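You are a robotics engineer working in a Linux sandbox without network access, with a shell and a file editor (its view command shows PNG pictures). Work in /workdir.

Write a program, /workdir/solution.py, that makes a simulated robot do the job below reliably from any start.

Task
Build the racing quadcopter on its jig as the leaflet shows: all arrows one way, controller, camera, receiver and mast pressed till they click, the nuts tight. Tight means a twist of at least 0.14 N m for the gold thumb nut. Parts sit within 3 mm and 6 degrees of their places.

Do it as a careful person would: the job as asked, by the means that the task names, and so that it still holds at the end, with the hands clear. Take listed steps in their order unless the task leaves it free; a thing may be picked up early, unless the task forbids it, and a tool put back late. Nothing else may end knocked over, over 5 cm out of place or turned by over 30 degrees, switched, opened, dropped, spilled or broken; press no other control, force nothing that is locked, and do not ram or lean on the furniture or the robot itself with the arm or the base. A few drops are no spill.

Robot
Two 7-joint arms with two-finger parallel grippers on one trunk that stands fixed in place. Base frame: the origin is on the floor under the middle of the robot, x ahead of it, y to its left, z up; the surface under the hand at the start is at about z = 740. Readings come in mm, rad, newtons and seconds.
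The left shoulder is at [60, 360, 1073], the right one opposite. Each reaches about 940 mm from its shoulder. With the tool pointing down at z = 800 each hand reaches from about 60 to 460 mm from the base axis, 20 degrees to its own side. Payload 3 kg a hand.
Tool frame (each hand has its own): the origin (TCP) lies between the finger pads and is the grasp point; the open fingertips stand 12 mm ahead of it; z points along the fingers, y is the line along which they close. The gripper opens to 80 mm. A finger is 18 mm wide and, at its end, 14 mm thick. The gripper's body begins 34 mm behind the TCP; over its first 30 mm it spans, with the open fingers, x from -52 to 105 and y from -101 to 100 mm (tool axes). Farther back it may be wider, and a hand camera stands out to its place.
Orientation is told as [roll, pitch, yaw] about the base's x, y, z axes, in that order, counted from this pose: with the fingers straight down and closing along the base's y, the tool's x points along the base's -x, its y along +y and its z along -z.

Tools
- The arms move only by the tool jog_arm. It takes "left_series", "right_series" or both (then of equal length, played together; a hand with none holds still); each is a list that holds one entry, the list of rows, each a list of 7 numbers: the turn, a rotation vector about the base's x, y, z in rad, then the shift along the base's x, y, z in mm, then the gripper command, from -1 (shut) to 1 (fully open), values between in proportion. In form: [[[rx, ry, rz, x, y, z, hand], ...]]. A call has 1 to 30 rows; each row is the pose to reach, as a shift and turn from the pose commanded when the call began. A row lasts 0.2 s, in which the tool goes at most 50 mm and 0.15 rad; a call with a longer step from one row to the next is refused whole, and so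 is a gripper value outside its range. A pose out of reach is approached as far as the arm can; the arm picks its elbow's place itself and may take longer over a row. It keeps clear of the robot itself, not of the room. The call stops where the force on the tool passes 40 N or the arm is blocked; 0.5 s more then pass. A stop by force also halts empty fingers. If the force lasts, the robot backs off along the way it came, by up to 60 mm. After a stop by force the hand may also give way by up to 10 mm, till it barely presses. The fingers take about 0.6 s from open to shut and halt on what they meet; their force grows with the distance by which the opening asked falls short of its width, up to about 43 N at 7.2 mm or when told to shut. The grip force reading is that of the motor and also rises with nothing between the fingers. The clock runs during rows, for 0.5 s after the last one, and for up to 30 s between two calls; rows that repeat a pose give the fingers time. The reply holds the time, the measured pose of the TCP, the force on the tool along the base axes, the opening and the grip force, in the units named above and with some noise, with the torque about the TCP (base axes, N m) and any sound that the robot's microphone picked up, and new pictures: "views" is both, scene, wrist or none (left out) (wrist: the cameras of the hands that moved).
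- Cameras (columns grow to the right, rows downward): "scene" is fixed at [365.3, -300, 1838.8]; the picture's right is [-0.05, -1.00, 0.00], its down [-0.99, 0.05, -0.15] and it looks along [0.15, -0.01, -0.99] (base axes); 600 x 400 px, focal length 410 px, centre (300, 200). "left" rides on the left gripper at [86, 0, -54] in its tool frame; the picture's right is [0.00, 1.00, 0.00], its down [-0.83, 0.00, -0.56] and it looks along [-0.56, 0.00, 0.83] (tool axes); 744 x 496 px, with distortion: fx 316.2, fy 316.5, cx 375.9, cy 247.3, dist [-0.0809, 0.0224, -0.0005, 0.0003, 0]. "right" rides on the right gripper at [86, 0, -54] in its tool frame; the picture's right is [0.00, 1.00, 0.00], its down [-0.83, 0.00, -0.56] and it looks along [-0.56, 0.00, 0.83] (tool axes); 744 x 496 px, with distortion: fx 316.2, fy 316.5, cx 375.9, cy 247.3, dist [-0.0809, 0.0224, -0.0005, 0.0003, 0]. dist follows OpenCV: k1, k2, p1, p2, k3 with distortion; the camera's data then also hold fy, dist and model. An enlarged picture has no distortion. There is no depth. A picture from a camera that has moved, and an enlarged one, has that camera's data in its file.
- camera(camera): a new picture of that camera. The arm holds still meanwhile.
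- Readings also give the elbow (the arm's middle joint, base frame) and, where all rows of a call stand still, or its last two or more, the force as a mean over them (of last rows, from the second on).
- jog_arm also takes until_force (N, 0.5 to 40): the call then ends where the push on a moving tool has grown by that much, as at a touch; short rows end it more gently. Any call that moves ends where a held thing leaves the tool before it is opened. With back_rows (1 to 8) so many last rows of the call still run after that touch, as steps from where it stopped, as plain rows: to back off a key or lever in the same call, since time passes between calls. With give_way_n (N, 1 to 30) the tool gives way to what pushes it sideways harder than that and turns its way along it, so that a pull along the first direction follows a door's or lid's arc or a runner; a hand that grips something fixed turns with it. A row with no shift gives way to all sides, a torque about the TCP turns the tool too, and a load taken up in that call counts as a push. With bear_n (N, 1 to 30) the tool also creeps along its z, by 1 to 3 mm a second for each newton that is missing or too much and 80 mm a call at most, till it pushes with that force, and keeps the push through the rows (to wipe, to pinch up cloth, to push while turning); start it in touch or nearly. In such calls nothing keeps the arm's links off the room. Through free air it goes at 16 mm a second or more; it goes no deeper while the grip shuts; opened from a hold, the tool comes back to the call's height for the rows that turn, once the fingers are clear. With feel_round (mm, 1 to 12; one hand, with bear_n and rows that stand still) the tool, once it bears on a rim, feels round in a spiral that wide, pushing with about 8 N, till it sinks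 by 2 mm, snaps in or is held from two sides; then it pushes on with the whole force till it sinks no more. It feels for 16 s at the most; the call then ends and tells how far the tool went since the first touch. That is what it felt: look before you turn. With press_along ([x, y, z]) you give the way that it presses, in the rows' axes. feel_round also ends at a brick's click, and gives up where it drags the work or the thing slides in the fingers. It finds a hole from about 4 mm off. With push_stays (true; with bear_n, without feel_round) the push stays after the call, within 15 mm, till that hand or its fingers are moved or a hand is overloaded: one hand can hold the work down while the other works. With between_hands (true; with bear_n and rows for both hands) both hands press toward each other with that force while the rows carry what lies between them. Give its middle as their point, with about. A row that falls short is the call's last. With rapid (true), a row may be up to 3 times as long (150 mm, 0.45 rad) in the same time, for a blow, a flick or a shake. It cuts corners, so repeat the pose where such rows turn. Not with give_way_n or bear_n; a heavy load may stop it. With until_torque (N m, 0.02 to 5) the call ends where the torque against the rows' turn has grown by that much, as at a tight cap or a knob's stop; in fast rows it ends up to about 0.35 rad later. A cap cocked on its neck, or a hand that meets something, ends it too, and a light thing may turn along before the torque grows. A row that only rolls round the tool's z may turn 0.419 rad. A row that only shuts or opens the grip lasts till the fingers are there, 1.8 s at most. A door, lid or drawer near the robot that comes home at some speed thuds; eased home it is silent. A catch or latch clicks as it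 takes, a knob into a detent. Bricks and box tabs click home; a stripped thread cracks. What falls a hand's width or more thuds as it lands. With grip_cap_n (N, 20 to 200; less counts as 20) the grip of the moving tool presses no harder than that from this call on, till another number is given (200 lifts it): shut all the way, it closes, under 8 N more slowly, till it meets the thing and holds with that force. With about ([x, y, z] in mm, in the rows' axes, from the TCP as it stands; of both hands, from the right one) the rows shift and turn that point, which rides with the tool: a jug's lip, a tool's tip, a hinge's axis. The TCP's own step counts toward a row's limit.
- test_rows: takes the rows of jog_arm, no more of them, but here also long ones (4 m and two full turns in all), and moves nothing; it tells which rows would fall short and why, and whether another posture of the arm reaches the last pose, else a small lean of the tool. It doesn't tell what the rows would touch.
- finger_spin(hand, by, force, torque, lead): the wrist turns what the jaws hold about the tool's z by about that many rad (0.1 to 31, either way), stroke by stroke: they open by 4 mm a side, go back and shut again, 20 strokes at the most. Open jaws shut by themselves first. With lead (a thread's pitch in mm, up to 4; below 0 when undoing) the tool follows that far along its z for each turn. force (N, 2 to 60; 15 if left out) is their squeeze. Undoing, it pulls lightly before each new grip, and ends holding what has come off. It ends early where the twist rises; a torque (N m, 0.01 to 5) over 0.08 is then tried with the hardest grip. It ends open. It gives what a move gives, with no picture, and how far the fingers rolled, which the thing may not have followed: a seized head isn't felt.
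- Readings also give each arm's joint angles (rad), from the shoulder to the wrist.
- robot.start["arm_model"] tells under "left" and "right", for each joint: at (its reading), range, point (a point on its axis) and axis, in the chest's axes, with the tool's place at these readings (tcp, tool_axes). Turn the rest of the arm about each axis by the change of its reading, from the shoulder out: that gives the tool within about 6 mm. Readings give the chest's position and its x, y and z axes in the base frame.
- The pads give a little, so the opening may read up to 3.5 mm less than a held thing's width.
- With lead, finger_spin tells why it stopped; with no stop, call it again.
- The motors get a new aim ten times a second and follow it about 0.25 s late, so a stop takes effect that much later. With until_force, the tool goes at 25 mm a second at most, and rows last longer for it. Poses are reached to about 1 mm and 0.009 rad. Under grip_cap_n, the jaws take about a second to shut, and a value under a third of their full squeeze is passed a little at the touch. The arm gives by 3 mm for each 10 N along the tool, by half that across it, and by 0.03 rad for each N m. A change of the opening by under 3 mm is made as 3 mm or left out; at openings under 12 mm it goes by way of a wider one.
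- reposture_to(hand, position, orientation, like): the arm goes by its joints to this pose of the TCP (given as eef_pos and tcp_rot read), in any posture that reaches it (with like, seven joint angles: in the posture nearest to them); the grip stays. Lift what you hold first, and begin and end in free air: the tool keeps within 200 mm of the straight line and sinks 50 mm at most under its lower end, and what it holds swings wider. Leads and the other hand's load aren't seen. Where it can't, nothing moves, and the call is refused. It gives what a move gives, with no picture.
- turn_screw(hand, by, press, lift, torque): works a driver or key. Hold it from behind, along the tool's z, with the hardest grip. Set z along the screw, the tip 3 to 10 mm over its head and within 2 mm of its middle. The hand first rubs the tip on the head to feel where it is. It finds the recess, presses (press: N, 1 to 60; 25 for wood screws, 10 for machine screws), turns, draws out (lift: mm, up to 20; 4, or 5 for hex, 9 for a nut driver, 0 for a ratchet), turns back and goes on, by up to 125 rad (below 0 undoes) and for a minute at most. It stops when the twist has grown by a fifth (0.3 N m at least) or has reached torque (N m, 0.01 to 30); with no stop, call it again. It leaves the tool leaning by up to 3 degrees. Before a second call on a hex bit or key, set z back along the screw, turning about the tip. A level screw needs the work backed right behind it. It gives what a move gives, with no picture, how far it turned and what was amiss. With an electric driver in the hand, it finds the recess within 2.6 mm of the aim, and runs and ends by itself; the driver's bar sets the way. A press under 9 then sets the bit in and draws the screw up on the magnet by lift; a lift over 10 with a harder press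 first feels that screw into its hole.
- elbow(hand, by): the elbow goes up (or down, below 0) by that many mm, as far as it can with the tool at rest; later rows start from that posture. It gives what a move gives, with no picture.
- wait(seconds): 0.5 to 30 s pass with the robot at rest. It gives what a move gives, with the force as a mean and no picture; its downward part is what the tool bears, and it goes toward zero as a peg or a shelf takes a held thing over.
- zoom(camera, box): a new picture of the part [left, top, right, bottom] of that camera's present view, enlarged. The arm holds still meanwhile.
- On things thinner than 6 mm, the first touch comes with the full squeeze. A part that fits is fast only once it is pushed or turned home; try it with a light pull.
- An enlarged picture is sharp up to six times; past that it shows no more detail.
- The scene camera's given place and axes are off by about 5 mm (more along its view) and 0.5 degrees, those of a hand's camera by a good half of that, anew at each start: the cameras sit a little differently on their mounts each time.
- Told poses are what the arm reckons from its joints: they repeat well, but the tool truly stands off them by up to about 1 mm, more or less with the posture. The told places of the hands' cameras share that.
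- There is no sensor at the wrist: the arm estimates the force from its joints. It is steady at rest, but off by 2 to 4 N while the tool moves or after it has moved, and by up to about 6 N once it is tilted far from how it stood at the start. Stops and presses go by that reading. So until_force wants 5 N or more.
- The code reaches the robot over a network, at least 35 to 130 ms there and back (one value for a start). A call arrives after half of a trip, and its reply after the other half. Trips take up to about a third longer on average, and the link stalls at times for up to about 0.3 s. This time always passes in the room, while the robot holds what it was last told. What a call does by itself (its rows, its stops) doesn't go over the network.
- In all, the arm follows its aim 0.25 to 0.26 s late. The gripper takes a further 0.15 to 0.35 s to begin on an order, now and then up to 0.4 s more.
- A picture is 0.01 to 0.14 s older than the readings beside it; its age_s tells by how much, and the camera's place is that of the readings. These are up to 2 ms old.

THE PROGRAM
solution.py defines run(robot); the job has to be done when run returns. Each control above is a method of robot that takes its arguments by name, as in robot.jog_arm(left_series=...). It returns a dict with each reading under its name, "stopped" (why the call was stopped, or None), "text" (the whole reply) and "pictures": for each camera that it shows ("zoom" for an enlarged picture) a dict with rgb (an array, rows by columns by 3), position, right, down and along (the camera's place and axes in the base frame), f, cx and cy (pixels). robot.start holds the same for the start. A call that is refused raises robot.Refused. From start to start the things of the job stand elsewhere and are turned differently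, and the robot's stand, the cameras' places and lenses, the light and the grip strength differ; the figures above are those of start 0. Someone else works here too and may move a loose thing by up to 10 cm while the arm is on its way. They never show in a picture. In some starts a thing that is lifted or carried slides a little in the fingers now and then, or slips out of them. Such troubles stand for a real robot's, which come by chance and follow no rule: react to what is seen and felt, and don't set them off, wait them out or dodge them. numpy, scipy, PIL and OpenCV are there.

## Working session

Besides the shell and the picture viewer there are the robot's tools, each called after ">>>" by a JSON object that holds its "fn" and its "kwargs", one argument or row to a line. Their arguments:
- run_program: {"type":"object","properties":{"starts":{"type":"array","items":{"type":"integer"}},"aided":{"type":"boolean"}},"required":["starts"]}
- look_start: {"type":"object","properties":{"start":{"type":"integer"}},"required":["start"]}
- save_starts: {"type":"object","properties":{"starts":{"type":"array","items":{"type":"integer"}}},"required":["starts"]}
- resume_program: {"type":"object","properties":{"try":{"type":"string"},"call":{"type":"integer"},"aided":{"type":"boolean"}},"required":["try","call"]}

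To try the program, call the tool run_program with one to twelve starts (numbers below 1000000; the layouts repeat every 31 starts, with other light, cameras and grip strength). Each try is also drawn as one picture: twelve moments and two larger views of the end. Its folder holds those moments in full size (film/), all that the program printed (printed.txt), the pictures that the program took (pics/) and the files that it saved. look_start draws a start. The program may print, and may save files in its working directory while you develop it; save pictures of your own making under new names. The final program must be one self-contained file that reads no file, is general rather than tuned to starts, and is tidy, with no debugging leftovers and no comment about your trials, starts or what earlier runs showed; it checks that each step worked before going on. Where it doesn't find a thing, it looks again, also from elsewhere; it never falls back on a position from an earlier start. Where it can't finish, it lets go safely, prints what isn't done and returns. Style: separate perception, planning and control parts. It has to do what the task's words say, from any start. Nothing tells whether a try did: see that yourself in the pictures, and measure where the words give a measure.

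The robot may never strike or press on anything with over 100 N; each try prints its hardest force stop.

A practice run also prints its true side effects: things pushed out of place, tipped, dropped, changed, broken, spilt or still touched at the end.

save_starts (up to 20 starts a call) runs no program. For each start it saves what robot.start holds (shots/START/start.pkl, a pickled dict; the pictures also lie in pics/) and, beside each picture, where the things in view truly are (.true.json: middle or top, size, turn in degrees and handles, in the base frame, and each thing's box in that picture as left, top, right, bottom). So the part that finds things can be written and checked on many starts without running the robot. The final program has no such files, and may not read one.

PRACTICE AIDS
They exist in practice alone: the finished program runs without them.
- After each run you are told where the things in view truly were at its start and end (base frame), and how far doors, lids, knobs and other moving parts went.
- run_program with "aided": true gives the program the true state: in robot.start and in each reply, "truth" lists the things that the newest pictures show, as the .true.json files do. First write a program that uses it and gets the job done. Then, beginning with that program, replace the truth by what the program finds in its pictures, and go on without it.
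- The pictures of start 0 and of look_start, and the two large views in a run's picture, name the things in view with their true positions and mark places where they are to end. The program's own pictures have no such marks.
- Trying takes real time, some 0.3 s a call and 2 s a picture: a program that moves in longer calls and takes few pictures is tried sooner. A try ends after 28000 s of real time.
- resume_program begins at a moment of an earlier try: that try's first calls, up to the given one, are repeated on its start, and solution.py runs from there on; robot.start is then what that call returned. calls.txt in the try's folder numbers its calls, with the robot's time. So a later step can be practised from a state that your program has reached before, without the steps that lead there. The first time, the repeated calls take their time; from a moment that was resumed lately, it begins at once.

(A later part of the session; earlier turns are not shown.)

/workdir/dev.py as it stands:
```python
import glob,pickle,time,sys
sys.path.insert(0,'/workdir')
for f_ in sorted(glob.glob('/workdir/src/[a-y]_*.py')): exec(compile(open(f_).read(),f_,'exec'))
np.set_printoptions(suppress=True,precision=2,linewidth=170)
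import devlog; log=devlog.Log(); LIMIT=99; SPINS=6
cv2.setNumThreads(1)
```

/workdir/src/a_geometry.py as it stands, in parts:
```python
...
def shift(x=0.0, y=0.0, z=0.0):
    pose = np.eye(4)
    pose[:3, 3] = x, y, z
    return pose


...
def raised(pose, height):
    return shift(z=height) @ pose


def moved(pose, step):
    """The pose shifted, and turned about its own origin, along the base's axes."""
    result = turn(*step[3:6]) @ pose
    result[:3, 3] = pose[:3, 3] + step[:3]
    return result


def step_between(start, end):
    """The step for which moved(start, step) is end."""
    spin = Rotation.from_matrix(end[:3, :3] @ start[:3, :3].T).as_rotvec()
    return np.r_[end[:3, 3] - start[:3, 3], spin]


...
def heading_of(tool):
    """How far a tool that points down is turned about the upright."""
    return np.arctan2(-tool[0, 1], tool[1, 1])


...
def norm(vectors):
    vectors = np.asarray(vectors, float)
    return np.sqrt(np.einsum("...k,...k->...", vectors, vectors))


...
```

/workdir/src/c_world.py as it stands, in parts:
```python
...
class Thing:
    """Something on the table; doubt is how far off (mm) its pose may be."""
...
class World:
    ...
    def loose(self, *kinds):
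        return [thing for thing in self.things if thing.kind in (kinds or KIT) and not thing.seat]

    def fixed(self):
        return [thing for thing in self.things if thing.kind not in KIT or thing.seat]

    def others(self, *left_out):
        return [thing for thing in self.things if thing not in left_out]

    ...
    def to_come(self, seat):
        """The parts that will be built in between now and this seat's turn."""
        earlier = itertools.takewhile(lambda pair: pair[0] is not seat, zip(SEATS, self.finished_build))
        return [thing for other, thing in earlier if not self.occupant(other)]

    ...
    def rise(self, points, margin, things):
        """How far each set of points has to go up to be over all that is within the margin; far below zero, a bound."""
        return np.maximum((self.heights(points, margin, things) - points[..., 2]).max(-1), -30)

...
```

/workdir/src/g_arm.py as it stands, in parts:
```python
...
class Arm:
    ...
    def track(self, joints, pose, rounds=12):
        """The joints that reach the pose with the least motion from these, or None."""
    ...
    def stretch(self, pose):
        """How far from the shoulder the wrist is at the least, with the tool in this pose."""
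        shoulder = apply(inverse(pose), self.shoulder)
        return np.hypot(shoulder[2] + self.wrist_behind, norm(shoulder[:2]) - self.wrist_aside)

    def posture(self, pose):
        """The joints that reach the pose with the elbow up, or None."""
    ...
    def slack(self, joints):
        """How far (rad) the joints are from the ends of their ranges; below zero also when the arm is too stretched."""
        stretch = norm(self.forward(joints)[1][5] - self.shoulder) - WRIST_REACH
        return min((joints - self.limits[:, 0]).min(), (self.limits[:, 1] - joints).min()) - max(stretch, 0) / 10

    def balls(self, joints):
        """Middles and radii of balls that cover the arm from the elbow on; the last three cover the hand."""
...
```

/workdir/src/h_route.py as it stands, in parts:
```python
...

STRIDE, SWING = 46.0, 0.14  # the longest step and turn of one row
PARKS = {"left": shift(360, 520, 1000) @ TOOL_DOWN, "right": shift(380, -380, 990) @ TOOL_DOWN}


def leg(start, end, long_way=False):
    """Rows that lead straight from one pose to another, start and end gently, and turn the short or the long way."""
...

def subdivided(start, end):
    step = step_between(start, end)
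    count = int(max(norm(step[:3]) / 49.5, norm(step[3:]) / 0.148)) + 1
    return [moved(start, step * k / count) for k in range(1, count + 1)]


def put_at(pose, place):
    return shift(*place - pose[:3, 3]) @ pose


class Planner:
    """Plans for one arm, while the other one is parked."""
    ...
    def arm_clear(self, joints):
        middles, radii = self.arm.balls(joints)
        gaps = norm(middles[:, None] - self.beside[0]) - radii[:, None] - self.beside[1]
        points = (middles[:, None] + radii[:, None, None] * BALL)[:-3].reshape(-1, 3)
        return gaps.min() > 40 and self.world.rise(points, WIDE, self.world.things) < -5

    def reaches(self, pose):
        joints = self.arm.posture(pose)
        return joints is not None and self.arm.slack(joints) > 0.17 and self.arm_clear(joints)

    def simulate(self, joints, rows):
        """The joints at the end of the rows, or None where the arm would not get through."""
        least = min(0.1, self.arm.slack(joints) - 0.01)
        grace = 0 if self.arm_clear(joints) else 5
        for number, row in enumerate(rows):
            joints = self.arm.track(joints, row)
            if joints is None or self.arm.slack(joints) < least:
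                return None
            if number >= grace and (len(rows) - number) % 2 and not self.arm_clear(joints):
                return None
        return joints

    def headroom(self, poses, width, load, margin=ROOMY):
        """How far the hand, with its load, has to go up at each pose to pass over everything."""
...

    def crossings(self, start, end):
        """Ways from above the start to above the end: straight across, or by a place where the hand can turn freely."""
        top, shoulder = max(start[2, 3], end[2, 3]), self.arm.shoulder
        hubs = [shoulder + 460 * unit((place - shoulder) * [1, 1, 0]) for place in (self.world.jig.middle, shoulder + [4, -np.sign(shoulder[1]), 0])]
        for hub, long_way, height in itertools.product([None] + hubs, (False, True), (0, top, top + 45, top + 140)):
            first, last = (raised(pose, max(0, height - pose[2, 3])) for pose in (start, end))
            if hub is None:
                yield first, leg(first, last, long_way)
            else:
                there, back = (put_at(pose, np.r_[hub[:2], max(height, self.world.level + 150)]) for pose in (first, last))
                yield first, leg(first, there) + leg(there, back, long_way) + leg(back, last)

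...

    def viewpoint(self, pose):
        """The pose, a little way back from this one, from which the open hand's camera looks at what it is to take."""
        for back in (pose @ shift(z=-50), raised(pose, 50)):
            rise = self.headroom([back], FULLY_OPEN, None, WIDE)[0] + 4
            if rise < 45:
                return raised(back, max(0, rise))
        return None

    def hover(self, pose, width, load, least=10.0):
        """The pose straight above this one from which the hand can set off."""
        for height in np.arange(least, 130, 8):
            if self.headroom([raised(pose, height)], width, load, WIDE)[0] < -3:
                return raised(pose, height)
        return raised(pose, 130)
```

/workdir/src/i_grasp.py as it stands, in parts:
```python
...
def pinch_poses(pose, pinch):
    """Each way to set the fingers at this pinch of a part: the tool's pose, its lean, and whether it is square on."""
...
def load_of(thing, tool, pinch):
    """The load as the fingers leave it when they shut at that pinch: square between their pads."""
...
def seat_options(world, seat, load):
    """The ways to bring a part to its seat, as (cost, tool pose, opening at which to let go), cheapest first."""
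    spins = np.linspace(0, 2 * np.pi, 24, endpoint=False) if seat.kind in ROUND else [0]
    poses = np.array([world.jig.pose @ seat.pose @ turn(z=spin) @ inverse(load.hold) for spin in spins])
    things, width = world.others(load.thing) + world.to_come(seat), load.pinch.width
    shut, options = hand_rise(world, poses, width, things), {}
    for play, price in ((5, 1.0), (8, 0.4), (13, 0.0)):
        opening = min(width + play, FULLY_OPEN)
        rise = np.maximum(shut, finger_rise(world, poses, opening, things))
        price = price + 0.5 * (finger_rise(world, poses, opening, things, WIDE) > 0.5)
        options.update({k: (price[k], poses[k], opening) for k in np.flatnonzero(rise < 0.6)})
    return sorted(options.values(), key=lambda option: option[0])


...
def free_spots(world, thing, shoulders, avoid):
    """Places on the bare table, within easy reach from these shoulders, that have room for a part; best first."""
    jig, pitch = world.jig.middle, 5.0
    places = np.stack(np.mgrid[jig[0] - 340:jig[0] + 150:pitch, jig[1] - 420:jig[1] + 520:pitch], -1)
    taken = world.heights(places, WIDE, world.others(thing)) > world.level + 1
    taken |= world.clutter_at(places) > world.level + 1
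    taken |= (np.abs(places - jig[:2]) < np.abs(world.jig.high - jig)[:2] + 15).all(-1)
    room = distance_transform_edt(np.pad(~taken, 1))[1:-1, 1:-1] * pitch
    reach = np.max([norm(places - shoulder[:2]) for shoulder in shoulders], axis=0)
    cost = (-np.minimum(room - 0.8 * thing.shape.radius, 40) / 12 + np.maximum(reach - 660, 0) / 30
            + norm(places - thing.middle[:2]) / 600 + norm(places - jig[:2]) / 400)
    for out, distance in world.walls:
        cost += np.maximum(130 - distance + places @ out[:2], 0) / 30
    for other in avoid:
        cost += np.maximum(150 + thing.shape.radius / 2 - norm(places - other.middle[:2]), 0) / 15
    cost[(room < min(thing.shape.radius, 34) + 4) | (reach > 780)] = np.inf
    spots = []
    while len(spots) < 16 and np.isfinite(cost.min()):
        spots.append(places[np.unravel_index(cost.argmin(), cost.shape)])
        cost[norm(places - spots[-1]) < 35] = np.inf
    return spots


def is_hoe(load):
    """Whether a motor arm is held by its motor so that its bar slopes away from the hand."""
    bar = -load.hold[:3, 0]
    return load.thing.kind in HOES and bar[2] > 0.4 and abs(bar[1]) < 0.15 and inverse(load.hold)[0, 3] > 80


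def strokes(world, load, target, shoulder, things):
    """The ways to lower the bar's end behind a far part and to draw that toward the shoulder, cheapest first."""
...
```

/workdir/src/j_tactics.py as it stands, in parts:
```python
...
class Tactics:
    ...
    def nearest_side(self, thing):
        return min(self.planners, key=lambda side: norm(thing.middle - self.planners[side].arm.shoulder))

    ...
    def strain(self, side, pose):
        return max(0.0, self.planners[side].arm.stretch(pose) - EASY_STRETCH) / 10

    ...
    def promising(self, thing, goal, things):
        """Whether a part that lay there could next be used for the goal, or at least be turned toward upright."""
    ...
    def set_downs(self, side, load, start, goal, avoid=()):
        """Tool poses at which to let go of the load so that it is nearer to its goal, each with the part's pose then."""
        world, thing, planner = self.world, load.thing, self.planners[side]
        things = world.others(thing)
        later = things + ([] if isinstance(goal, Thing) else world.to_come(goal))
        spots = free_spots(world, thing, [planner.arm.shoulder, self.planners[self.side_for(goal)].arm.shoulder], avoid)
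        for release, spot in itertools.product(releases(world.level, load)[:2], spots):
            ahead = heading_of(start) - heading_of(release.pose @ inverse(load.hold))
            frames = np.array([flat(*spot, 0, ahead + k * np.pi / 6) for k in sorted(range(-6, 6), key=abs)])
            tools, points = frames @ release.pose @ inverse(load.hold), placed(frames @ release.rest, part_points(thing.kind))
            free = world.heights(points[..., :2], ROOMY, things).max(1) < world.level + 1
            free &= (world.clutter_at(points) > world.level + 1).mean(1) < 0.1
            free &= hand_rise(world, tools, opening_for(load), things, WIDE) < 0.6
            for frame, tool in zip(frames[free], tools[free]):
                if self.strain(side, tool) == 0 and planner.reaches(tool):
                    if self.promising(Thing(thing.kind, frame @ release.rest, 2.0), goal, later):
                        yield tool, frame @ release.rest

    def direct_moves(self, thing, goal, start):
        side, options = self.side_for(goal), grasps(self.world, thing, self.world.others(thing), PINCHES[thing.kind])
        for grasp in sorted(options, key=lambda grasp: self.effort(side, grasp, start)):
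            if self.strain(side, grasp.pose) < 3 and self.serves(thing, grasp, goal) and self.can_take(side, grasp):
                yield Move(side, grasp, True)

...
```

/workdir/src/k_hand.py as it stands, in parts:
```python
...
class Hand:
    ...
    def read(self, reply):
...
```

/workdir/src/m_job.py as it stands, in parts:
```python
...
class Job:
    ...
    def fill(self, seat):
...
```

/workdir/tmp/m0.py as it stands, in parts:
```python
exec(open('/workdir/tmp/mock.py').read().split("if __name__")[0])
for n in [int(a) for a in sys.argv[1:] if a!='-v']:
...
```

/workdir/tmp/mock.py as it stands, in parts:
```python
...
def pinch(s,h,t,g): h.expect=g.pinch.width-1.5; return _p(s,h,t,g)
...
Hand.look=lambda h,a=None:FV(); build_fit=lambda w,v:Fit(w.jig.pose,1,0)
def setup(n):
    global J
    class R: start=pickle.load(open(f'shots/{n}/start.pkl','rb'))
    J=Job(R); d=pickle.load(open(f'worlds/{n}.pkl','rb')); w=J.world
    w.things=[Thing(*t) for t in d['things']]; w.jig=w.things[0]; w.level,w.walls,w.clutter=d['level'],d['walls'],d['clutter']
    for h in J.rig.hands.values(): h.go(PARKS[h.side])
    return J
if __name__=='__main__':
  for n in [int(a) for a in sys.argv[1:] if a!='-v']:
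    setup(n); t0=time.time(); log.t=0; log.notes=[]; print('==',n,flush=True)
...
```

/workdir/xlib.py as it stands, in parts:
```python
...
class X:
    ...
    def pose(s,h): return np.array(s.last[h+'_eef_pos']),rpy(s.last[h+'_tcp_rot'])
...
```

```bash
cd /workdir; export OMP_NUM_THREADS=1; sleep 60; tail -n 22 tmp/m1.txt; cat >> tmp/mock.py <<'EOF'
EOF
python3 - <<'EOF'
import re
s=open('/workdir/tmp/mock.py').read()
s=s.replace("def setup(n):",'''def why(s,start,joints,end,width,load=None,onward=()):
    out=[]
    for first,across in s.crossings(start,end):
        dense=[moved(a,step_between(a,b)*share) for a,b in zip([first]+across,across) for share in (0.33,0.67,1)]
        if s.headroom(dense,width,load,WIDE).max()>-2: out.append('W'); continue
        far=[pose for pose in dense if min(norm((pose-other)[:2,3]) for other in (start,end))>45]
        if far and s.headroom(far,width,load).max()>0: out.append('R'); continue
        rows=leg(start,first)+[first] if first[2,3]>start[2,3]+0.5 else []
        rows+=across+(across[-1:]+leg(across[-1],end) if across[-1][2,3]>end[2,3]+0.5 else [])
        rows+=list(onward); q=joints; least=min(.1,s.arm.slack(q)-.01)
        for k,r in enumerate(rows):
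            q=s.arm.track(q,r)
            if q is None: out.append(f'ik{k}/{len(rows)}'); break
            if s.arm.slack(q)<least:
                m=np.minimum(q-s.arm.limits[:,0],s.arm.limits[:,1]-q); out.append(f'q{m.argmin()+1 if m.min()<least else "S"}:{k}/{len(rows)}'); break
            if not s.arm_clear(q): out.append(f'c{k}/{len(rows)}'); break
    print('      why',joints.round(2),'h',round(heading_of(start)/DEG),round(heading_of(end)/DEG),'lean',round(np.arcsin(start[2,0])/DEG),round(np.arcsin(end[2,0])/DEG),' '.join(out))
if '-w' in sys.argv:
    _r=Planner.route
    def route(s,*a):
        r=_r(s,*a)
        if r is None: why(s,*a)
        return r
    Planner.route=route
def setup(n):''').replace("if a!='-v'","if a[0]!='-'")
open('/workdir/tmp/mock.py','w').write(s)
EOF
timeout 400 python3 tmp/mock.py -w 8 11 22 2>&1 | cut -c1-330 | head -40
```

```text
   ! travel right no route [ 869. -582.  787.] [ 424. -400.  765.]
   ! travel right no route [ 869. -582.  787.] [ 424. -401.  765.]
   ! travel right no route [ 869. -582.  787.] [ 424. -401.  765.]
   ! travel right no route [ 869. -582.  787.] [ 424. -401.  765.]
   ! travel right no route [ 869. -582.  787.] [ 424. -401.  765.]
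   ! travel right no route [ 869. -582.  787.] [ 429. -440.  765.]
   ! travel right no route [ 869. -582.  787.] [ 429. -441.  765.]
   FAILED there is no place to set the controller down 0
   standof:r> control:r>-26!709 sim 32 cpu 15
== 13
   whitear:r40 HOE(controller,82,26,677) bottomp:l> whitear:r> deckpla:l> powerbo:r> receive:r>-15 camera:r>49 standof:l>-34 mast:l> sim 761 cpu 32
== 15
   ! travel right no route [ 722. -510.  788.] [ 677. -316.  766.]
   ! travel left no route [738. 242. 803.] [475. -25. 780.]
   ! travel right no route [ 560. -498.  787.] [ 614. -305.  765.]
   ! travel right no route [ 560. -498.  787.] [ 614. -305.  765.]
   deckpla:r> bottomp:l> whitear:r> whitear:r> control:r> receive:r~-26 camera:r> camera:r>-26 standof:r>-15 standof:l> topplat:l>-26 nut:r>-15 nut:r>49 nut:l>-15 mast:l> sim 868 cpu 43
== 17
   whitear:r>-15 powerbo:r~28 control:r> receive:r~55 camera:l>-26 standof:l>28 mast:l>-26 sim 677 cpu 24
== 19
   deckpla:r> mast:l>49!693 bottomp:l> orangea:r> control:r~-15 receive:r~ camera:r~-15 camera:r>-26 standof:r>-15 standof:l>15 nut:r>15 sim 757 cpu 40
== 21
== 8
      why [ 1.6   0.7  -0.6   2.09 -0.89  0.13  1.82] h -14 0 lean -34 0 q4:9/17 c2/24 c2/29 c2/33 q6:4/45 c2/52 c2/57 c2/61 q7:3/25 c2/31 c2/36 c2/40 q7:3/64 c2/70 c2/75 c2/79 q7:3/26 c2/32 c2/37 c2/41 q7:3/65 c2/71 c2/76 c2/80
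   ! travel left no route [ 379. -170.  798.] [ 360.  520. 1000.]
      why [ 1.54  0.57 -0.53  2.12 -0.94  0.22  1.79] h -14 0 lean -34 0 q4:8/17 c1/23 c1/28 c1/32 q6:5/45 c1/51 c1/56 c1/60 q7:3/25 c1/30 c1/35 c1/39 q7:3/64 c1/69 c1/74 c1/78 q7:3/26 c1/31 c1/36 c1/40 q7:3/65 c1/70 c1/75 c1/79
   ! travel left no route [ 379. -170.  838.] [ 360.  520. 1000.]
      why [ 1.46  0.45 -0.43  2.14 -0.95  0.31  1.73] h -14 0 lean -34 0 q4:8/17 c0/22 c0/27 c0/31 q7:32/45 c0/50 c0/55 c0/59 q7:3/25 c0/29 c0/34 c0/38 q7:3/64 c0/68 c0/73 c0/77 q7:3/26 c0/30 c0/35 c0/39 q7:3/65 c0/69 c0/74 c0/78
   ! travel left no route [ 379. -170.  878.] [ 360.  520. 1000.]
   FAILED the left arm finds no way back 0
   topplat:r> standof:r> powerbo:r>28!693 standof:l>-34!709 sim 83 cpu 21
== 11
      why [-0.27  1.26  0.09  0.87 -0.59  0.77  1.17] h -60 30 lean -26 -26 W W W q4:17/26 W W W q7:13/48 W W W R W W W R W W W R W W W R
   ! travel right no route [ 869. -582.  787.] [ 434. -366.  765.]
      why [-0.27  1.26  0.09  0.87 -0.59  0.77  1.17] h -60 60 lean -26 -26 W W W c21/30 W W W q7:13/45 W W W R W W W R W W W R W W W R
   ! travel right no route [ 869. -582.  787.] [ 434. -366.  765.]
      why [-0.27  1.26  0.09  0.87 -0.59  0.77  1.17] h -60 90 lean -26 -26 W W W c19/33 W W R q7:12/41 W W W R W W W R W W W R W W W R
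   ! travel right no route [ 869. -582.  787.] [ 434. -366.  765.]
      why [-0.27  1.26  0.09  0.87 -0.59  0.77  1.17] h -60 -150 lean -26 -26 W W R q7:11/26 W W W W W W W R W W W R W W W R W W W R
   ! travel right no route [ 869. -582.  787.] [ 424. -400.  765.]
      why [-0.27  1.26  0.09  0.87 -0.59  0.77  1.17] h -60 30 lean -26 -26 W W W q4:17/26 W W W q7:13/48 W W W R W W W R W W W R W W W R
   ! travel right no route [ 869. -582.  787.] [ 424. -401.  765.]
      why [-0.27  1.26  0.09  0.87 -0.59  0.77  1.17] h -60 60 lean -26 -26 W W W c20/30 W W R q7:13/45 W W W R W W W R W W W R W W W R
   ! travel right no route [ 869. -582.  787.] [ 424. -401.  765.]
      why [-0.27  1.26  0.09  0.87 -0.59  0.77  1.17] h -60 90 lean -26 -26 W W W c18/33 W W R q7:13/41 W W W R W W W R W W W R W W W R
   ! travel right no route [ 869. -582.  787.] [ 424. -401.  765.]
      why [-0.27  1.26  0.09  0.87 -0.59  0.77  1.17] h -60 120 lean -26 -26 W W q7:10/33 q7:12/37 W W W R W W W R W W W R W W W R W W W R
   ! travel right no route [ 869. -582.  787.] [ 424. -401.  765.]
      why [-0.27  1.26  0.09  0.87 -0.59  0.77  1.17] h -60 -60 lean -26 -26 W W R q7:20/25 W W W R W W W R W W W R W W W R W W W R
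   ! travel right no route [ 869. -582.  787.] [ 429. -440.  765.]
      why [-0.27  1.26  0.09  0.87 -0.59  0.77  1.17] h -60 30 lean -26 -26 W W R q4:18/26 W W W q7:13/48 W W W R W W W R W W W R W W W R
   ! travel right no route [ 869. -582.  787.] [ 429. -441.  765.]
   FAILED there is no place to set the controller down 0
   standof:r> control:r>-26!709 sim 32 cpu 26
== 22
      why [ 0.12  0.34  0.01  2.49 -0.01  0.31  0.19] h -3 -157 lean 0 49 W W q7:24/33 q7:24/37 W W qS:38/39 qS:42/43 R R q5:31/46 ik38/49 R R q5:30/52 q5:31/55 R R q5:28/46 q5:33/50 R R q5:32/52 q5:34/56
   ! travel right no route [ 524. -300.  796.] [838. -26. 819.]
      why [ 0.12  0.34  0.01  2.49 -0.01  0.31  0.19] h -3 -157 lean 0 40 W W q7:20/32 q7:21/36 W R qS:38/39 qS:42/43 ik33/39 ik35/41 ik35/45 q7:33/48 q5:28/46 q5:30/48 q5:30/52 q1:38/55 ik33/39 ik35/41 ik35/45 q7:34/49 q5:29/46 q5:31/48 q5:32/52 q5:35/56
   ! travel right no route [ 524. -300.  796.] [845. -23. 824.]
   FAILED the mast cannot be reached 0
   standof:r> sim 16 cpu 11
```

```bash
cd /workdir; export OMP_NUM_THREADS=1; tail -n 12 tmp/m1.txt | cut -c1-250; python3 tmp/wmap.py 3 8 9 11 22 15; cat tmp/wmap.py | head -40; python3 -c "
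import pickle,numpy as np
s=pickle.load(open('shots/0/start.pkl','rb')); print(np.array(s['arm_model']['right']['range']),np.array(s['arm_model']['left']['range']))"
```

```text
   whitear:r40 HOE(controller,82,26,677) bottomp:l> whitear:r> deckpla:l> powerbo:r> receive:r>-15 camera:r>49 standof:l>-34 mast:l> sim 761 cpu 32
== 15
   ! travel right no route [ 722. -510.  788.] [ 677. -316.  766.]
   ! travel left no route [738. 242. 803.] [475. -25. 780.]
   ! travel right no route [ 560. -498.  787.] [ 614. -305.  765.]
   ! travel right no route [ 560. -498.  787.] [ 614. -305.  765.]
   deckpla:r> bottomp:l> whitear:r> whitear:r> control:r> receive:r~-26 camera:r> camera:r>-26 standof:r>-15 standof:l> topplat:l>-26 nut:r>-15 nut:r>49 nut:l>-15 mast:l> sim 868 cpu 43
== 17
   whitear:r>-15 powerbo:r~28 control:r> receive:r~55 camera:l>-26 standof:l>28 mast:l>-26 sim 677 cpu 24
== 19
   deckpla:r> mast:l>49!693 bottomp:l> orangea:r> control:r~-15 receive:r~ camera:r~-15 camera:r>-26 standof:r>-15 standof:l>15 nut:r>15 sim 757 cpu 40
== 21
exec(open('/workdir/tmp/load.py').read())
COL={'orange':(0,130,255),'white':(255,255,255),'black':(30,30,30),'grey':(130,130,130),'blue':(255,80,0),'red':(0,0,255),'green':(0,200,0),'yellow':(0,220,255),'purple':(200,0,160),'wood':(110,160,200),None:(90,90,90)}
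def wload(n):
    d=pickle.load(open(f'/workdir/worlds/{n}.pkl','rb')); w=World(d['level'])
    w.things=[Thing(*t) for t in d['things']]; w.jig=w.things[0]; w.walls,w.clutter=d['walls'],d['clutter']; return w
def wmap(w,title='',s=.55,extra=()):
    j=w.jig.middle; x1,y1=j[0]+420,j[1]+560; H,W=int(820*s),int(1020*s)
    im=np.full((H,W,3),185,'u1'); px=lambda p:np.stack([(y1-p[...,1])*s,(x1-p[...,0])*s],-1)
    P=np.stack(np.meshgrid(x1-np.arange(H)/s,y1-np.arange(W)/s,indexing='ij'),-1)
    c=w.clutter_at(P)-w.level; im[c>1]=(170,150,150); im[c>15]=(200,120,120)
    for o,dd in w.walls: im[P@o[:2]>dd]=60
    for sh in ((60,360),(60,-360)):
        for r,col in ((795,(0,120,0)),(870,(0,0,160))): cv2.circle(im,tuple(px(np.array(sh,float)).astype(int)),int(r*s),col,1,cv2.LINE_AA)
    for t in sorted(w.things,key=lambda t:t.low[2]+(t.kind in KIT)*.5):
        for so,col in sorted(zip(t.shape.solids,t.shape.colours),key=lambda a:apply(t.pose,a[0].corners)[:,2].max()):
            cv2.fillConvexPoly(im,cv2.convexHull((px(apply(t.pose,so.corners))*16).astype(np.int32)),COL[col],cv2.LINE_AA,4)
    for p in extra: cv2.circle(im,tuple(px(np.array(p,float)).astype(int)),4,(255,0,255),1)
    cv2.putText(im,title,(5,20),0,.7,(0,0,0),2); return im
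if __name__=='__main__':
    ns=[int(a) for a in sys.argv[1:]]; ims=[wmap(wload(n),f'L{n}') for n in ns]
    while len(ims)%3: ims.append(ims[0]*0)
    cv2.imwrite('tmp/o.png',np.vstack([np.hstack(ims[i:i+3]) for i in range(0,len(ims),3)]))
[[-2.86234  2.86234]
 [-1.72788  1.72788]
 [-2.86234  2.86234]
 [ 0.10472  3.03687]
 [-2.86234  2.86234]
 [-0.57596  3.12414]
 [-3.64774  2.07694]] [[-2.86234  2.86234]
 [-1.72788  1.72788]
 [-2.86234  2.86234]
 [ 0.10472  3.03687]
 [-2.86234  2.86234]
 [-0.57596  3.12414]
 [-3.64774  2.07694]]
```

View /workdir/tmp/o.png

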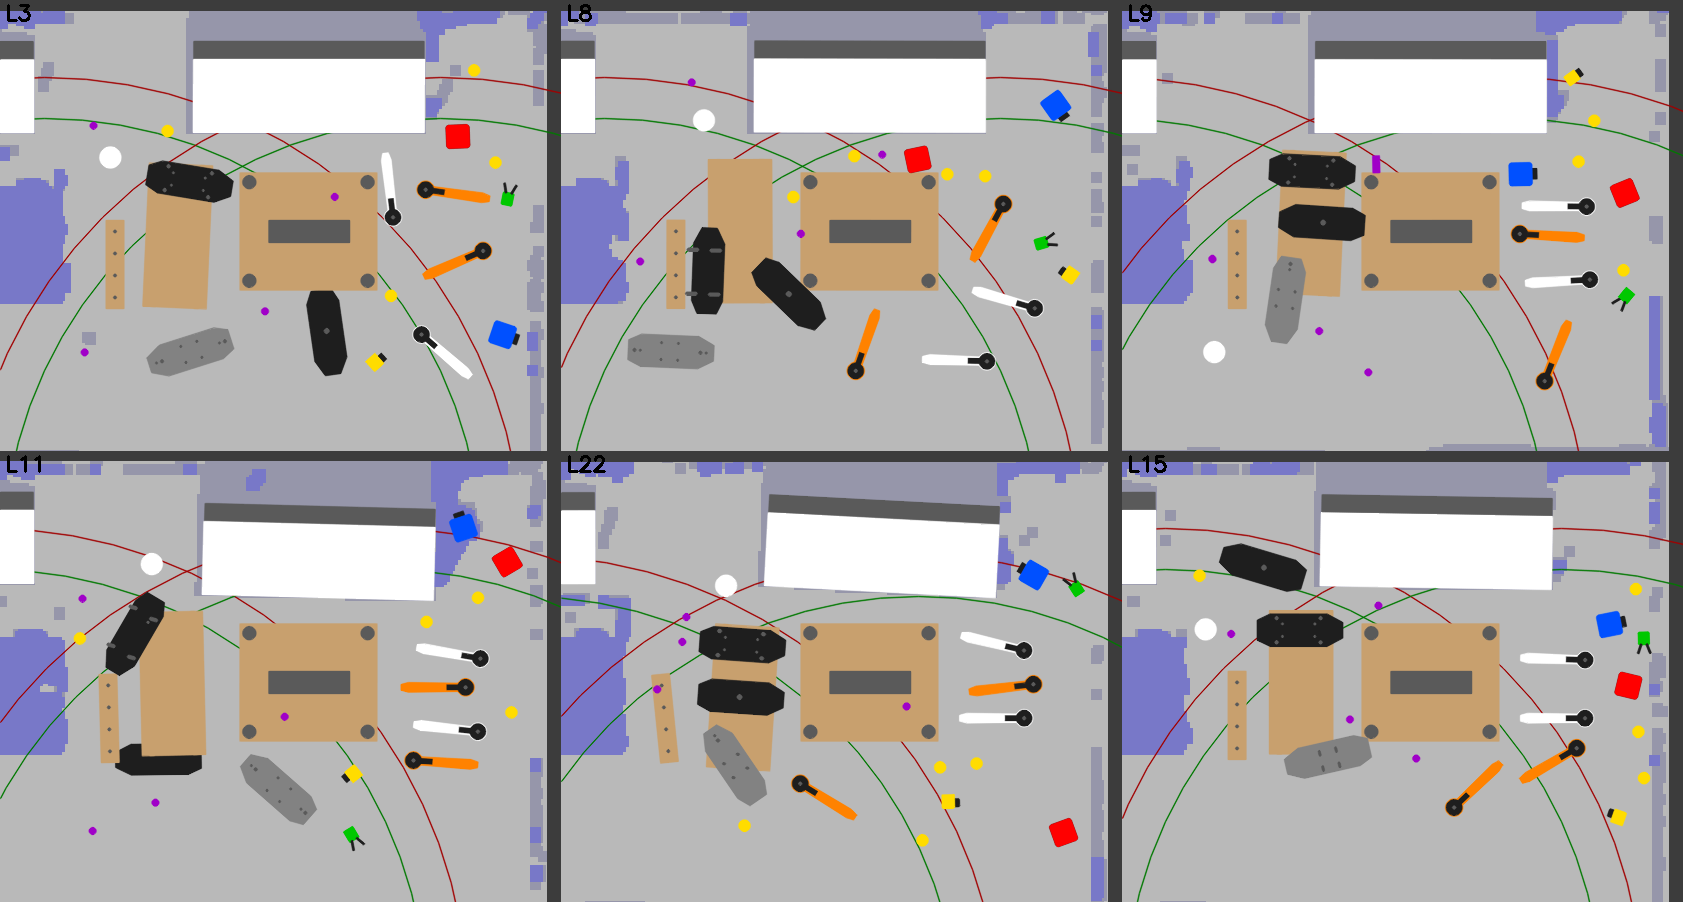

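```bash
cd /workdir; export OMP_NUM_THREADS=1; pkill -f mock.py; (timeout 100 python3 tmp/mock.py -v 21 2>&1 | cut -c1-200 | head -50) & (timeout 100 python3 tmp/mock.py -v 3 9 22 2>&1 | cut -c1-200 | head -50) > tmp/m0.txt; wait; cat tmp/m0.txt
```

```text
== 21
tidy standoff [ 641. -123.  761.]
take standoff right relay [ 0  0 24] 0.0 [ 640.66 -122.79  776.8 ] 0 12 547
set down standoff [ 474.19 -310.39  739.63] 0 12
tidy top plate [ 714. -210.  746.]
== 3
tidy top plate [ 466. -153.  747.]
take top plate right relay [0. 0. 2.] 0.52 [ 468.34 -152.55  754.55] -2 8 384
set down top plate [ 416.89 -114.23  739.37] 0 8
tidy standoff [ 712. -167.  760.]
take standoff right relay [ 0  0 24] 0.0 [ 712.29 -167.33  776.12] 0 10 599
set down standoff [ 644.42 -339.58  739.37] 0 10
tidy nut [ 942. -421.  745.]
blocked nut [ 942. -421.  745.] None
   FAILED the nut cannot be reached 0
   topplat:r> standof:r> sim 34 cpu 8
== 9
tidy top plate [666. -22. 761.]
take top plate right relay [0 0 8] 2.5 [665.46 -24.8  770.87] 0 -4 611
set down top plate [ 424.22 -222.38  739.87] 0 -4
tidy camera [ 931. -481.  752.]
blocked camera [ 931. -481.  752.] None
   FAILED the camera cannot be reached 0
   topplat:r> sim 24 cpu 5
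== 22
tidy standoff [ 656. -338.  761.]
take standoff right relay [ 0  0 24] 0.0 [ 655.55 -337.61  776.62] 0 -3 515
set down standoff [ 524.24 -300.24  739.28] 0 -3
tidy mast [875. -10. 761.]
   ! travel right no route [ 524. -300.  796.] [838. -26. 819.]
   ! travel right no route [ 524. -300.  796.] [845. -23. 824.]
blocked mast [875. -10. 761.] None
   FAILED the mast cannot be reached 0
   standof:r> sim 16 cpu 10
```

```bash
cd /workdir; export OMP_NUM_THREADS=1; cat > tmp/d1.py <<'EOF'
import sys; sys.argv=sys.argv[:1]; __name__='x'
exec(open('/workdir/tmp/mock.py').read())
for n,kind in ((3,'nut'),(9,'camera'),(11,'power board'),(22,'mast')):
    J=setup(n); w=J.world; T=J.tactics
    t=max(w.loose(kind),key=lambda t:t.middle[0]); print(n,t.middle,w.walls,[(x.kind,x.low,x.high,x.doubt) for x in w.things if x.kind=='leaflet'][:1])
    hoe=Thing(HOES[0],np.eye(4),0.); pinch=PINCHES[hoe.kind][-1]
    loads=[(round(lean/DEG),load_of(hoe,pose,pinch)) for pose,lean,_ in pinch_poses(hoe.pose,pinch)]
    side=T.nearest_side(t); P=T.planners[side]
    for lean,l in loads:
        if is_hoe(l):
            S=strokes(w,l,t,P.arm.shoulder,w.fixed())
            print('  ',side,lean,len(S),[(round(P.arm.stretch(s.start)),round(norm(s.pull)),[int(P.reaches(p)) for p in (s.start,raised(s.start,40),shift(*s.pull)@s.start)]) for s in S[:5]])
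EOF
python3 tmp/d1.py
```

```text
3 [ 942.35 -420.74  745.27] [(array([ 0., -1.,  0.]), np.float64(552.582497232161)), (array([ 1., -0.,  0.]), np.float64(1049.4152519597465))] [('leaflet', array([829.07, 379.98, 739.32]), array([ 994.24,  800.01, 1005.87]), 2)]
   right 28 0 []
   right 40 0 []
   right 49 2 [(673, 93, [1, 1, 0]), (665, 93, [1, 1, 0])]
   right 55 3 [(673, 104, [1, 1, 0]), (660, 93, [1, 1, 0]), (654, 83, [0, 0, 0])]
   right -26 0 []
   right -34 0 []
9 [ 931.13 -480.94  751.88] [(array([ 0., -1.,  0.]), np.float64(652.8822368547601)), (array([ 1., -0.,  0.]), np.float64(1049.380751200577))] [('leaflet', array([829.05, 279.08, 739.83]), array([ 994.05,  699.1 , 1006.38]), 2)]
   right 28 0 []
   right 40 0 []
   right 49 4 [(726, 104, [0, 0, 0]), (710, 93, [0, 0, 0]), (700, 93, [0, 0, 0]), (713, 41, [0, 0, 0])]
   right 55 4 [(710, 93, [0, 0, 0]), (696, 83, [0, 0, 0]), (688, 83, [0, 0, 0]), (709, 41, [0, 0, 0])]
   right -26 0 []
   right -34 2 [(757, 73, [0, 0, 1]), (745, 62, [0, 0, 1])]
11 [ 934.16 -500.9   743.7 ] [(array([ 0., -1.,  0.]), np.float64(653.4750337941421)), (array([ 1., -0.,  0.]), np.float64(1052.3472053832188))] [('leaflet', array([829.97, 279.08, 739.14]), array([ 995.13,  699.09, 1005.71]), 2)]
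   right 28 0 []
   right 40 0 []
   right 49 0 []
   right 55 0 []
   right -26 0 []
   right -34 0 []
22 [875.19  -9.54 761.05] [(array([ 0., -1.,  0.]), np.float64(703.2394116308229)), (array([ 1., -0.,  0.]), np.float64(1100.2445582015462))] [('leaflet', array([ 853.55, -506.48,  739.22]), array([1040.3 ,  -79.4 , 1005.87]), 2)]
   right 28 0 []
   right 40 0 []
   right 49 2 [(760, 42, [0, 0, 0]), (748, 42, [0, 0, 1])]
   right 55 2 [(741, 42, [0, 0, 1]), (731, 42, [0, 0, 1])]
   right -26 0 []
   right -34 0 []
```

```bash
cd /workdir; export OMP_NUM_THREADS=1; cat > tmp/d1.py <<'EOF'
import sys; sys.argv=sys.argv[:1]; __name__='x'
exec(open('/workdir/tmp/mock.py').read())
def reason(P,pose):
    q=P.arm.posture(pose)
    if q is None: return 'ik'
    if P.arm.slack(q)<.17: return 'slack'+str(q.round(2))
    if not P.arm_clear(q):
        m,r=P.arm.balls(q); pts=(m[:,None]+r[:,None,None]*BALL)[:-3]
        return 'clear'+str([(k,round(P.world.rise(p,WIDE,P.world.things))) for k,p in enumerate(pts) if P.world.rise(p,WIDE,P.world.things)>-5])+str(q.round(2))
    return 'ok'
if __name__=='x':
  for n,kind in ((3,'nut'),(9,'camera'),(11,'power board')):
    J=setup(n); w=J.world; T=J.tactics
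    t=max(w.loose(kind),key=lambda t:t.middle[0]); print(n,t.middle,w.walls[0][1],[(x.kind,x.low,x.high,x.doubt) for x in w.things if x.kind=='leaflet'][1:])
    hoe=Thing(HOES[0],np.eye(4),0.); pinch=PINCHES[hoe.kind][-1]
    loads=[(round(lean/DEG),load_of(hoe,pose,pinch)) for pose,lean,_ in pinch_poses(hoe.pose,pinch)]
    side=T.nearest_side(t); P=T.planners[side]
    for lean,l in loads:
        if is_hoe(l) and lean==55:
            S=strokes(w,l,t,P.arm.shoulder,w.fixed())
            for s in S[:5]: print('  ',side,lean,s.start[:3,3],round(heading_of(s.start)/DEG),round(np.arcsin(s.start[2,0])/DEG),round(P.arm.stretch(s.start)),round(norm(s.pull)),[reason(P,p) for p in (s.start,raised(s.start,40),shift(*s.pull)@s.start)])
EOF
python3 tmp/d1.py; ls runs | tail -20; ls runs/016*/ | head -30
```

```text
3 [ 942.35 -420.74  745.27] 552.582497232161 [('leaflet', array([ 829.84, -330.64,  739.21]), array([ 994.84,   89.62, 1006.15]), 2)]
   right 55 [ 885.28 -426.8   827.71] -174 23 673 104 ['ok', 'ok', 'slack[-0.19  0.75  0.09  1.77  0.13  0.24 -3.5 ]']
   right 55 [ 882.43 -427.1   817.9 ] -174 29 660 93 ['ok', 'ok', 'slack[-0.24  0.79  0.16  1.78  0.17  0.08 -3.57]']
   right 55 [ 883.1  -427.03  809.08] -174 34 654 83 ['slack[-0.18  1.06  0.13  1.33  0.13  0.18 -3.51]', 'slack[-0.17  0.97  0.13  1.38  0.14  0.22 -3.51]', 'slack[-0.29  0.85  0.22  1.76  0.2  -0.03 -3.63]']
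9 [ 931.13 -480.94  751.88] 652.8822368547601 [('leaflet', array([ 828.95, -430.37,  739.79]), array([ 994.42,  -10.13, 1006.43]), 2)]
   right 55 [ 894.22 -491.19  837.19] -158 17 710 93 ['ik', 'slack[-0.21  1.14  0.06  0.83  0.13  0.92 -3.79]', 'slack[-0.32  0.86  0.1   1.45  0.18  0.6   2.36]']
   right 55 [ 892.46 -491.91  828.32] -158 23 696 83 ['slack[-0.25  1.15  0.11  0.98  0.19  0.69 -3.87]', 'slack[-0.25  1.08  0.11  1.01  0.19  0.73 -3.86]', 'slack[-0.36  0.89  0.16  1.48  0.27  0.48  2.26]']
   right 55 [ 894.8  -490.96  818.51] -158 29 688 83 ['slack[-0.29  1.15  0.17  1.06  0.26  0.54  2.31]', 'slack[-0.28  1.07  0.16  1.1   0.27  0.58  2.33]', 'slack[-0.42  0.91  0.24  1.51  0.36  0.36  2.13]']
   right 55 [ 894.92 -500.02  828.32] -146 23 709 41 ['slack[-0.27  1.24  0.13  0.8   0.23  0.84  2.17]', 'slack[-0.27  1.15  0.12  0.86  0.24  0.87  2.18]', 'slack[-0.34  1.07  0.15  1.12  0.27  0.72  2.08]']
11 [ 934.16 -500.9   743.7 ] 653.4750337941421 [('leaflet', array([ 798.88, -450.64,  738.95]), array([ 974.64,  -27.52, 1005.96]), 2)]
016_start43
016_start44
016_start45
016_start46
016_start47
016_start48
016_start49
016_start50
017_start42
017_start51
017_start52
017_start53
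017_start54
017_start55
017_start56
017_start57
017_start58
017_start59
017_start60
017_start61
runs/016_start36/:
calls.txt
calls_log.txt
film
film.png
log.txt
pics
printed.txt
solution.py
v001.pkl
v002.pkl
v003.pkl
v004.pkl
v005.pkl
v006.pkl
v007.pkl
v008.pkl
v009.pkl
v010.pkl
world.pkl

runs/016_start41/:
calls.txt
calls_log.txt
film
film.png
log.txt
pics
printed.txt
solution.py
```

```bash
cd /workdir; export OMP_NUM_THREADS=1; cp -r src bak/src_ctx7_start; python3 - <<'EOF'
import re
p='/workdir/src/h_route.py'; s=open(p).read()
a=s.index('    def crossings('); b=s.index('    def viewpoint(')
s=s[:a]+'''    def ways(self, start, end):
        """Straight across, or else by a place where the hand can turn freely; each way as stages with their choices."""
        top, shoulder = max(start[2, 3], end[2, 3]), self.arm.shoulder
        ends = [[raised(pose, max(0, height - pose[2, 3])) for pose in (start, end)] for height in (0, top, top + 45, top + 140)]
        yield [[upright_leg(start, first) + leg(first, last, long_way) + upright_leg(last, end)
                for long_way, (first, last) in itertools.product((False, True), ends)]]
        hubs = [shoulder * [1, 1, 0] + [reach * np.cos(angle), -np.sign(shoulder[1]) * reach * np.sin(angle), self.world.level + height]
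                for reach, angle, height in itertools.product((440, 550), (-0.05, 0.25, 0.55), (150, 250))]
        for hub in sorted(hubs, key=lambda hub: norm(hub - start[:3, 3]) + norm(hub - end[:3, 3])):
            there, back = put_at(start, hub), put_at(end, hub)
            yield [[upright_leg(start, first) + leg(first, there) for first, _ in ends],
                   [leg(there, back, long_way) for long_way in (False, True)],
                   [leg(back, last) + upright_leg(last, end) for _, last in ends]]

    def route(self, start, joints, end, width, load=None, onward=()):
        """Rows from start to end that touch nothing, and after which the arm can go onward; or None."""
        def clear(rows, roomy):
            dense = [moved(a, step_between(a, b) * share) for a, b in zip(rows[:1] + rows, rows) for share in (0.33, 0.67, 1)]
            far = [pose for pose in dense if min(norm((pose - other)[:2, 3]) for other in (start, end)) > 45]
            return self.headroom(dense, width, load, SNUG).max() < -2 and (
                not far or self.headroom(far, width, load, roomy).max() < 0)

        def search(joints, stages, roomy):
            if not stages:
                return [] if self.simulate(joints, list(onward)) is not None else None
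            for rows in stages[0]:
                after = self.simulate(joints, rows) if clear(rows, roomy) else None
                rest = None if after is None else search(after, stages[1:], roomy)
                if rest is not None:
                    return rows + rest
            return None

        return next(filter(None, (search(joints, stages, roomy) for roomy in (ROOMY, WIDE) for stages in self.ways(start, end))), None)

'''+s[b:]
s=s.replace('''def subdivided(''','''def upright_leg(start, end):
    """The rows straight up or down, with a halt at both ends; none if there is no way to go."""
    return [start] + leg(start, end) + [end] if abs(start[2, 3] - end[2, 3]) > 0.5 else []


def subdivided(''')
s=s.replace("self.headroom([raised(pose, height)], width, load, WIDE)[0] < -3","self.headroom([raised(pose, height)], width, load, SNUG + 0.5)[0] < -3")
s=s.replace("self.arm.slack(joints) > 0.17","self.arm.slack(joints) > 0.12").replace("least = min(0.1,","least = min(0.06,")
s=s.replace('''STRIDE, SWING = 46.0, 0.14  # the longest step and turn of one row
''','''STRIDE, SWING = 46.0, 0.14  # the longest step and turn of one row
SNUG = 2.5  # the sideways margin that will do near the two ends of a route
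''')
open(p,'w').write(s)

p='/workdir/src/i_grasp.py'; s=open(p).read()
s=s.replace("things, width = world.others(load.thing) + world.to_come(seat), load.pinch.width","things, width = world.fixed() + world.to_come(seat), load.pinch.width")
s=s.replace("""+ np.maximum(reach - 660, 0) / 30
""","""+ np.maximum(reach.max(0) - 660, 0) / 30 + np.maximum(420 - reach.min(0), 0) / 30
""").replace("reach = np.max([norm(places - shoulder[:2]) for shoulder in shoulders], axis=0)","reach = np.array([norm(places - shoulder[:2]) for shoulder in shoulders])").replace("(reach > 780)]","(reach.max(0) > 780)]")
s=s.replace("abs(bar[1]) < 0.15","abs(bar[1]) < 0.55")
open(p,'w').write(s)

p='/workdir/src/j_tactics.py'; s=open(p).read()
a=s.index("            for frame, tool in zip(frames[free], tools[free]):"); b=s.index("    def direct_moves")
s=s[:a]+'''            usable = ((tool, frame @ release.rest) for frame, tool in zip(frames[free], tools[free])
                      if self.strain(side, tool) == 0 and planner.reaches(tool) and planner.reaches(raised(tool, 80))
                      and self.promising(Thing(thing.kind, frame @ release.rest, 2.0), goal, later))
            yield from itertools.islice(usable, 2)

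'''+s[b:]
open(p,'w').write(s)
p='/workdir/tmp/mock.py'; s=open(p).read()
a=s.index('def why('); b=s.index("def setup(n):")
s=s[:a]+s[b:]
open(p,'w').write(s)
EOF
(timeout 3000 python3 tmp/mock.py 21 8 11 3 9 22 23 25 27 29 0 1 2 4 5 > tmp/m0.txt 2>&1 &)
cat > solution.py <<'EOF'
exec(open('/workdir/dev.py').read())
LIMIT=1
EOF
sleep 200; cat tmp/m0.txt | cut -c1-250
```

```text
== 21
```

```bash
cd /workdir; export OMP_NUM_THREADS=1; pkill -f mock.py; cat > tmp/prof.py <<'EOF'
import sys,cProfile,pstats,signal
n=int(sys.argv[1]); T=int(sys.argv[2]); __name__='x'; sys.argv=['x','-v']
exec(open('/workdir/tmp/mock.py').read())
J=setup(n)
def h(*a): raise KeyboardInterrupt
signal.signal(signal.SIGALRM,h); signal.alarm(T); pr=cProfile.Profile(); pr.enable()
try:
    for seat in SEATS: J.fill(seat)
except KeyboardInterrupt:
    import traceback; print(''.join(traceback.format_exc().splitlines(True)[:40:2]))
pr.disable(); pstats.Stats(pr).sort_stats('cumtime').print_stats(22)
EOF
python3 tmp/prof.py 21 30 | cut -c1-170 | grep -v '^$'; python3 tmp/wmap.py 21 23 29
```

```text
tidy standoff [ 641. -123.  761.]
take standoff right relay [ 0  0 24] 0.0 [ 640.66 -122.79  776.8 ] 0 12 547
set down standoff [ 439.19 -110.39  739.63] 0 12
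tidy top plate [ 714. -210.  746.]
Traceback (most recent call last):
  File "/workdir/src/m_job.py", line 272, in fill
    self.advance(thing, self.tactics.last_seat(thing), False)
  File "/workdir/src/m_job.py", line 222, in advance
    for side, grasp, _ in itertools.islice(self.tactics.moves(thing, goal, at_once, starts), 6):
  File "/workdir/src/j_tactics.py", line 121, in moves
    yield from itertools.islice(usable, 2)
  File "/workdir/src/j_tactics.py", line 73, in promising
    shut = np.maximum(finger_rise(world, poses, pinch.width, things) + spare, palm_rise(world, poses, things + [thing]))
  File "/workdir/src/c_world.py", line 134, in finger_rise
    def rise(self, points, margin, things):
  File "/workdir/tmp/prof.py", line 5, in h
         16419364 function calls (16418971 primitive calls) in 29.988 seconds
3261/3260    0.202    0.000   15.142    0.005 /workdir/src/c_world.py:101(rise)
     3275    0.475    0.000   14.931    0.005 /workdir/src/c_world.py:86(heights)
   293310   10.940    0.000   10.940    0.000 {method 'reduce' of 'numpy.ufunc' objects}
    11619    0.024    0.000    8.528    0.001 /workdir/src/j_tactics.py:66(first_release)
     1139    0.004    0.000    8.456    0.007 /workdir/src/c_world.py:137(palm_rise)
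     1814    0.010    0.000    8.386    0.005 /workdir/src/c_world.py:133(finger_rise)
    11623    1.170    0.000    7.440    0.001 /workdir/src/i_grasp.py:128(releases)
    76291    0.037    0.000    5.461    0.000 {method 'max' of 'numpy.ndarray' objects}
    74195    0.035    0.000    5.431    0.000 {method 'min' of 'numpy.ndarray' objects}
      821    0.005    0.000    4.327    0.005 /workdir/src/j_tactics.py:38(all_grasps)
```

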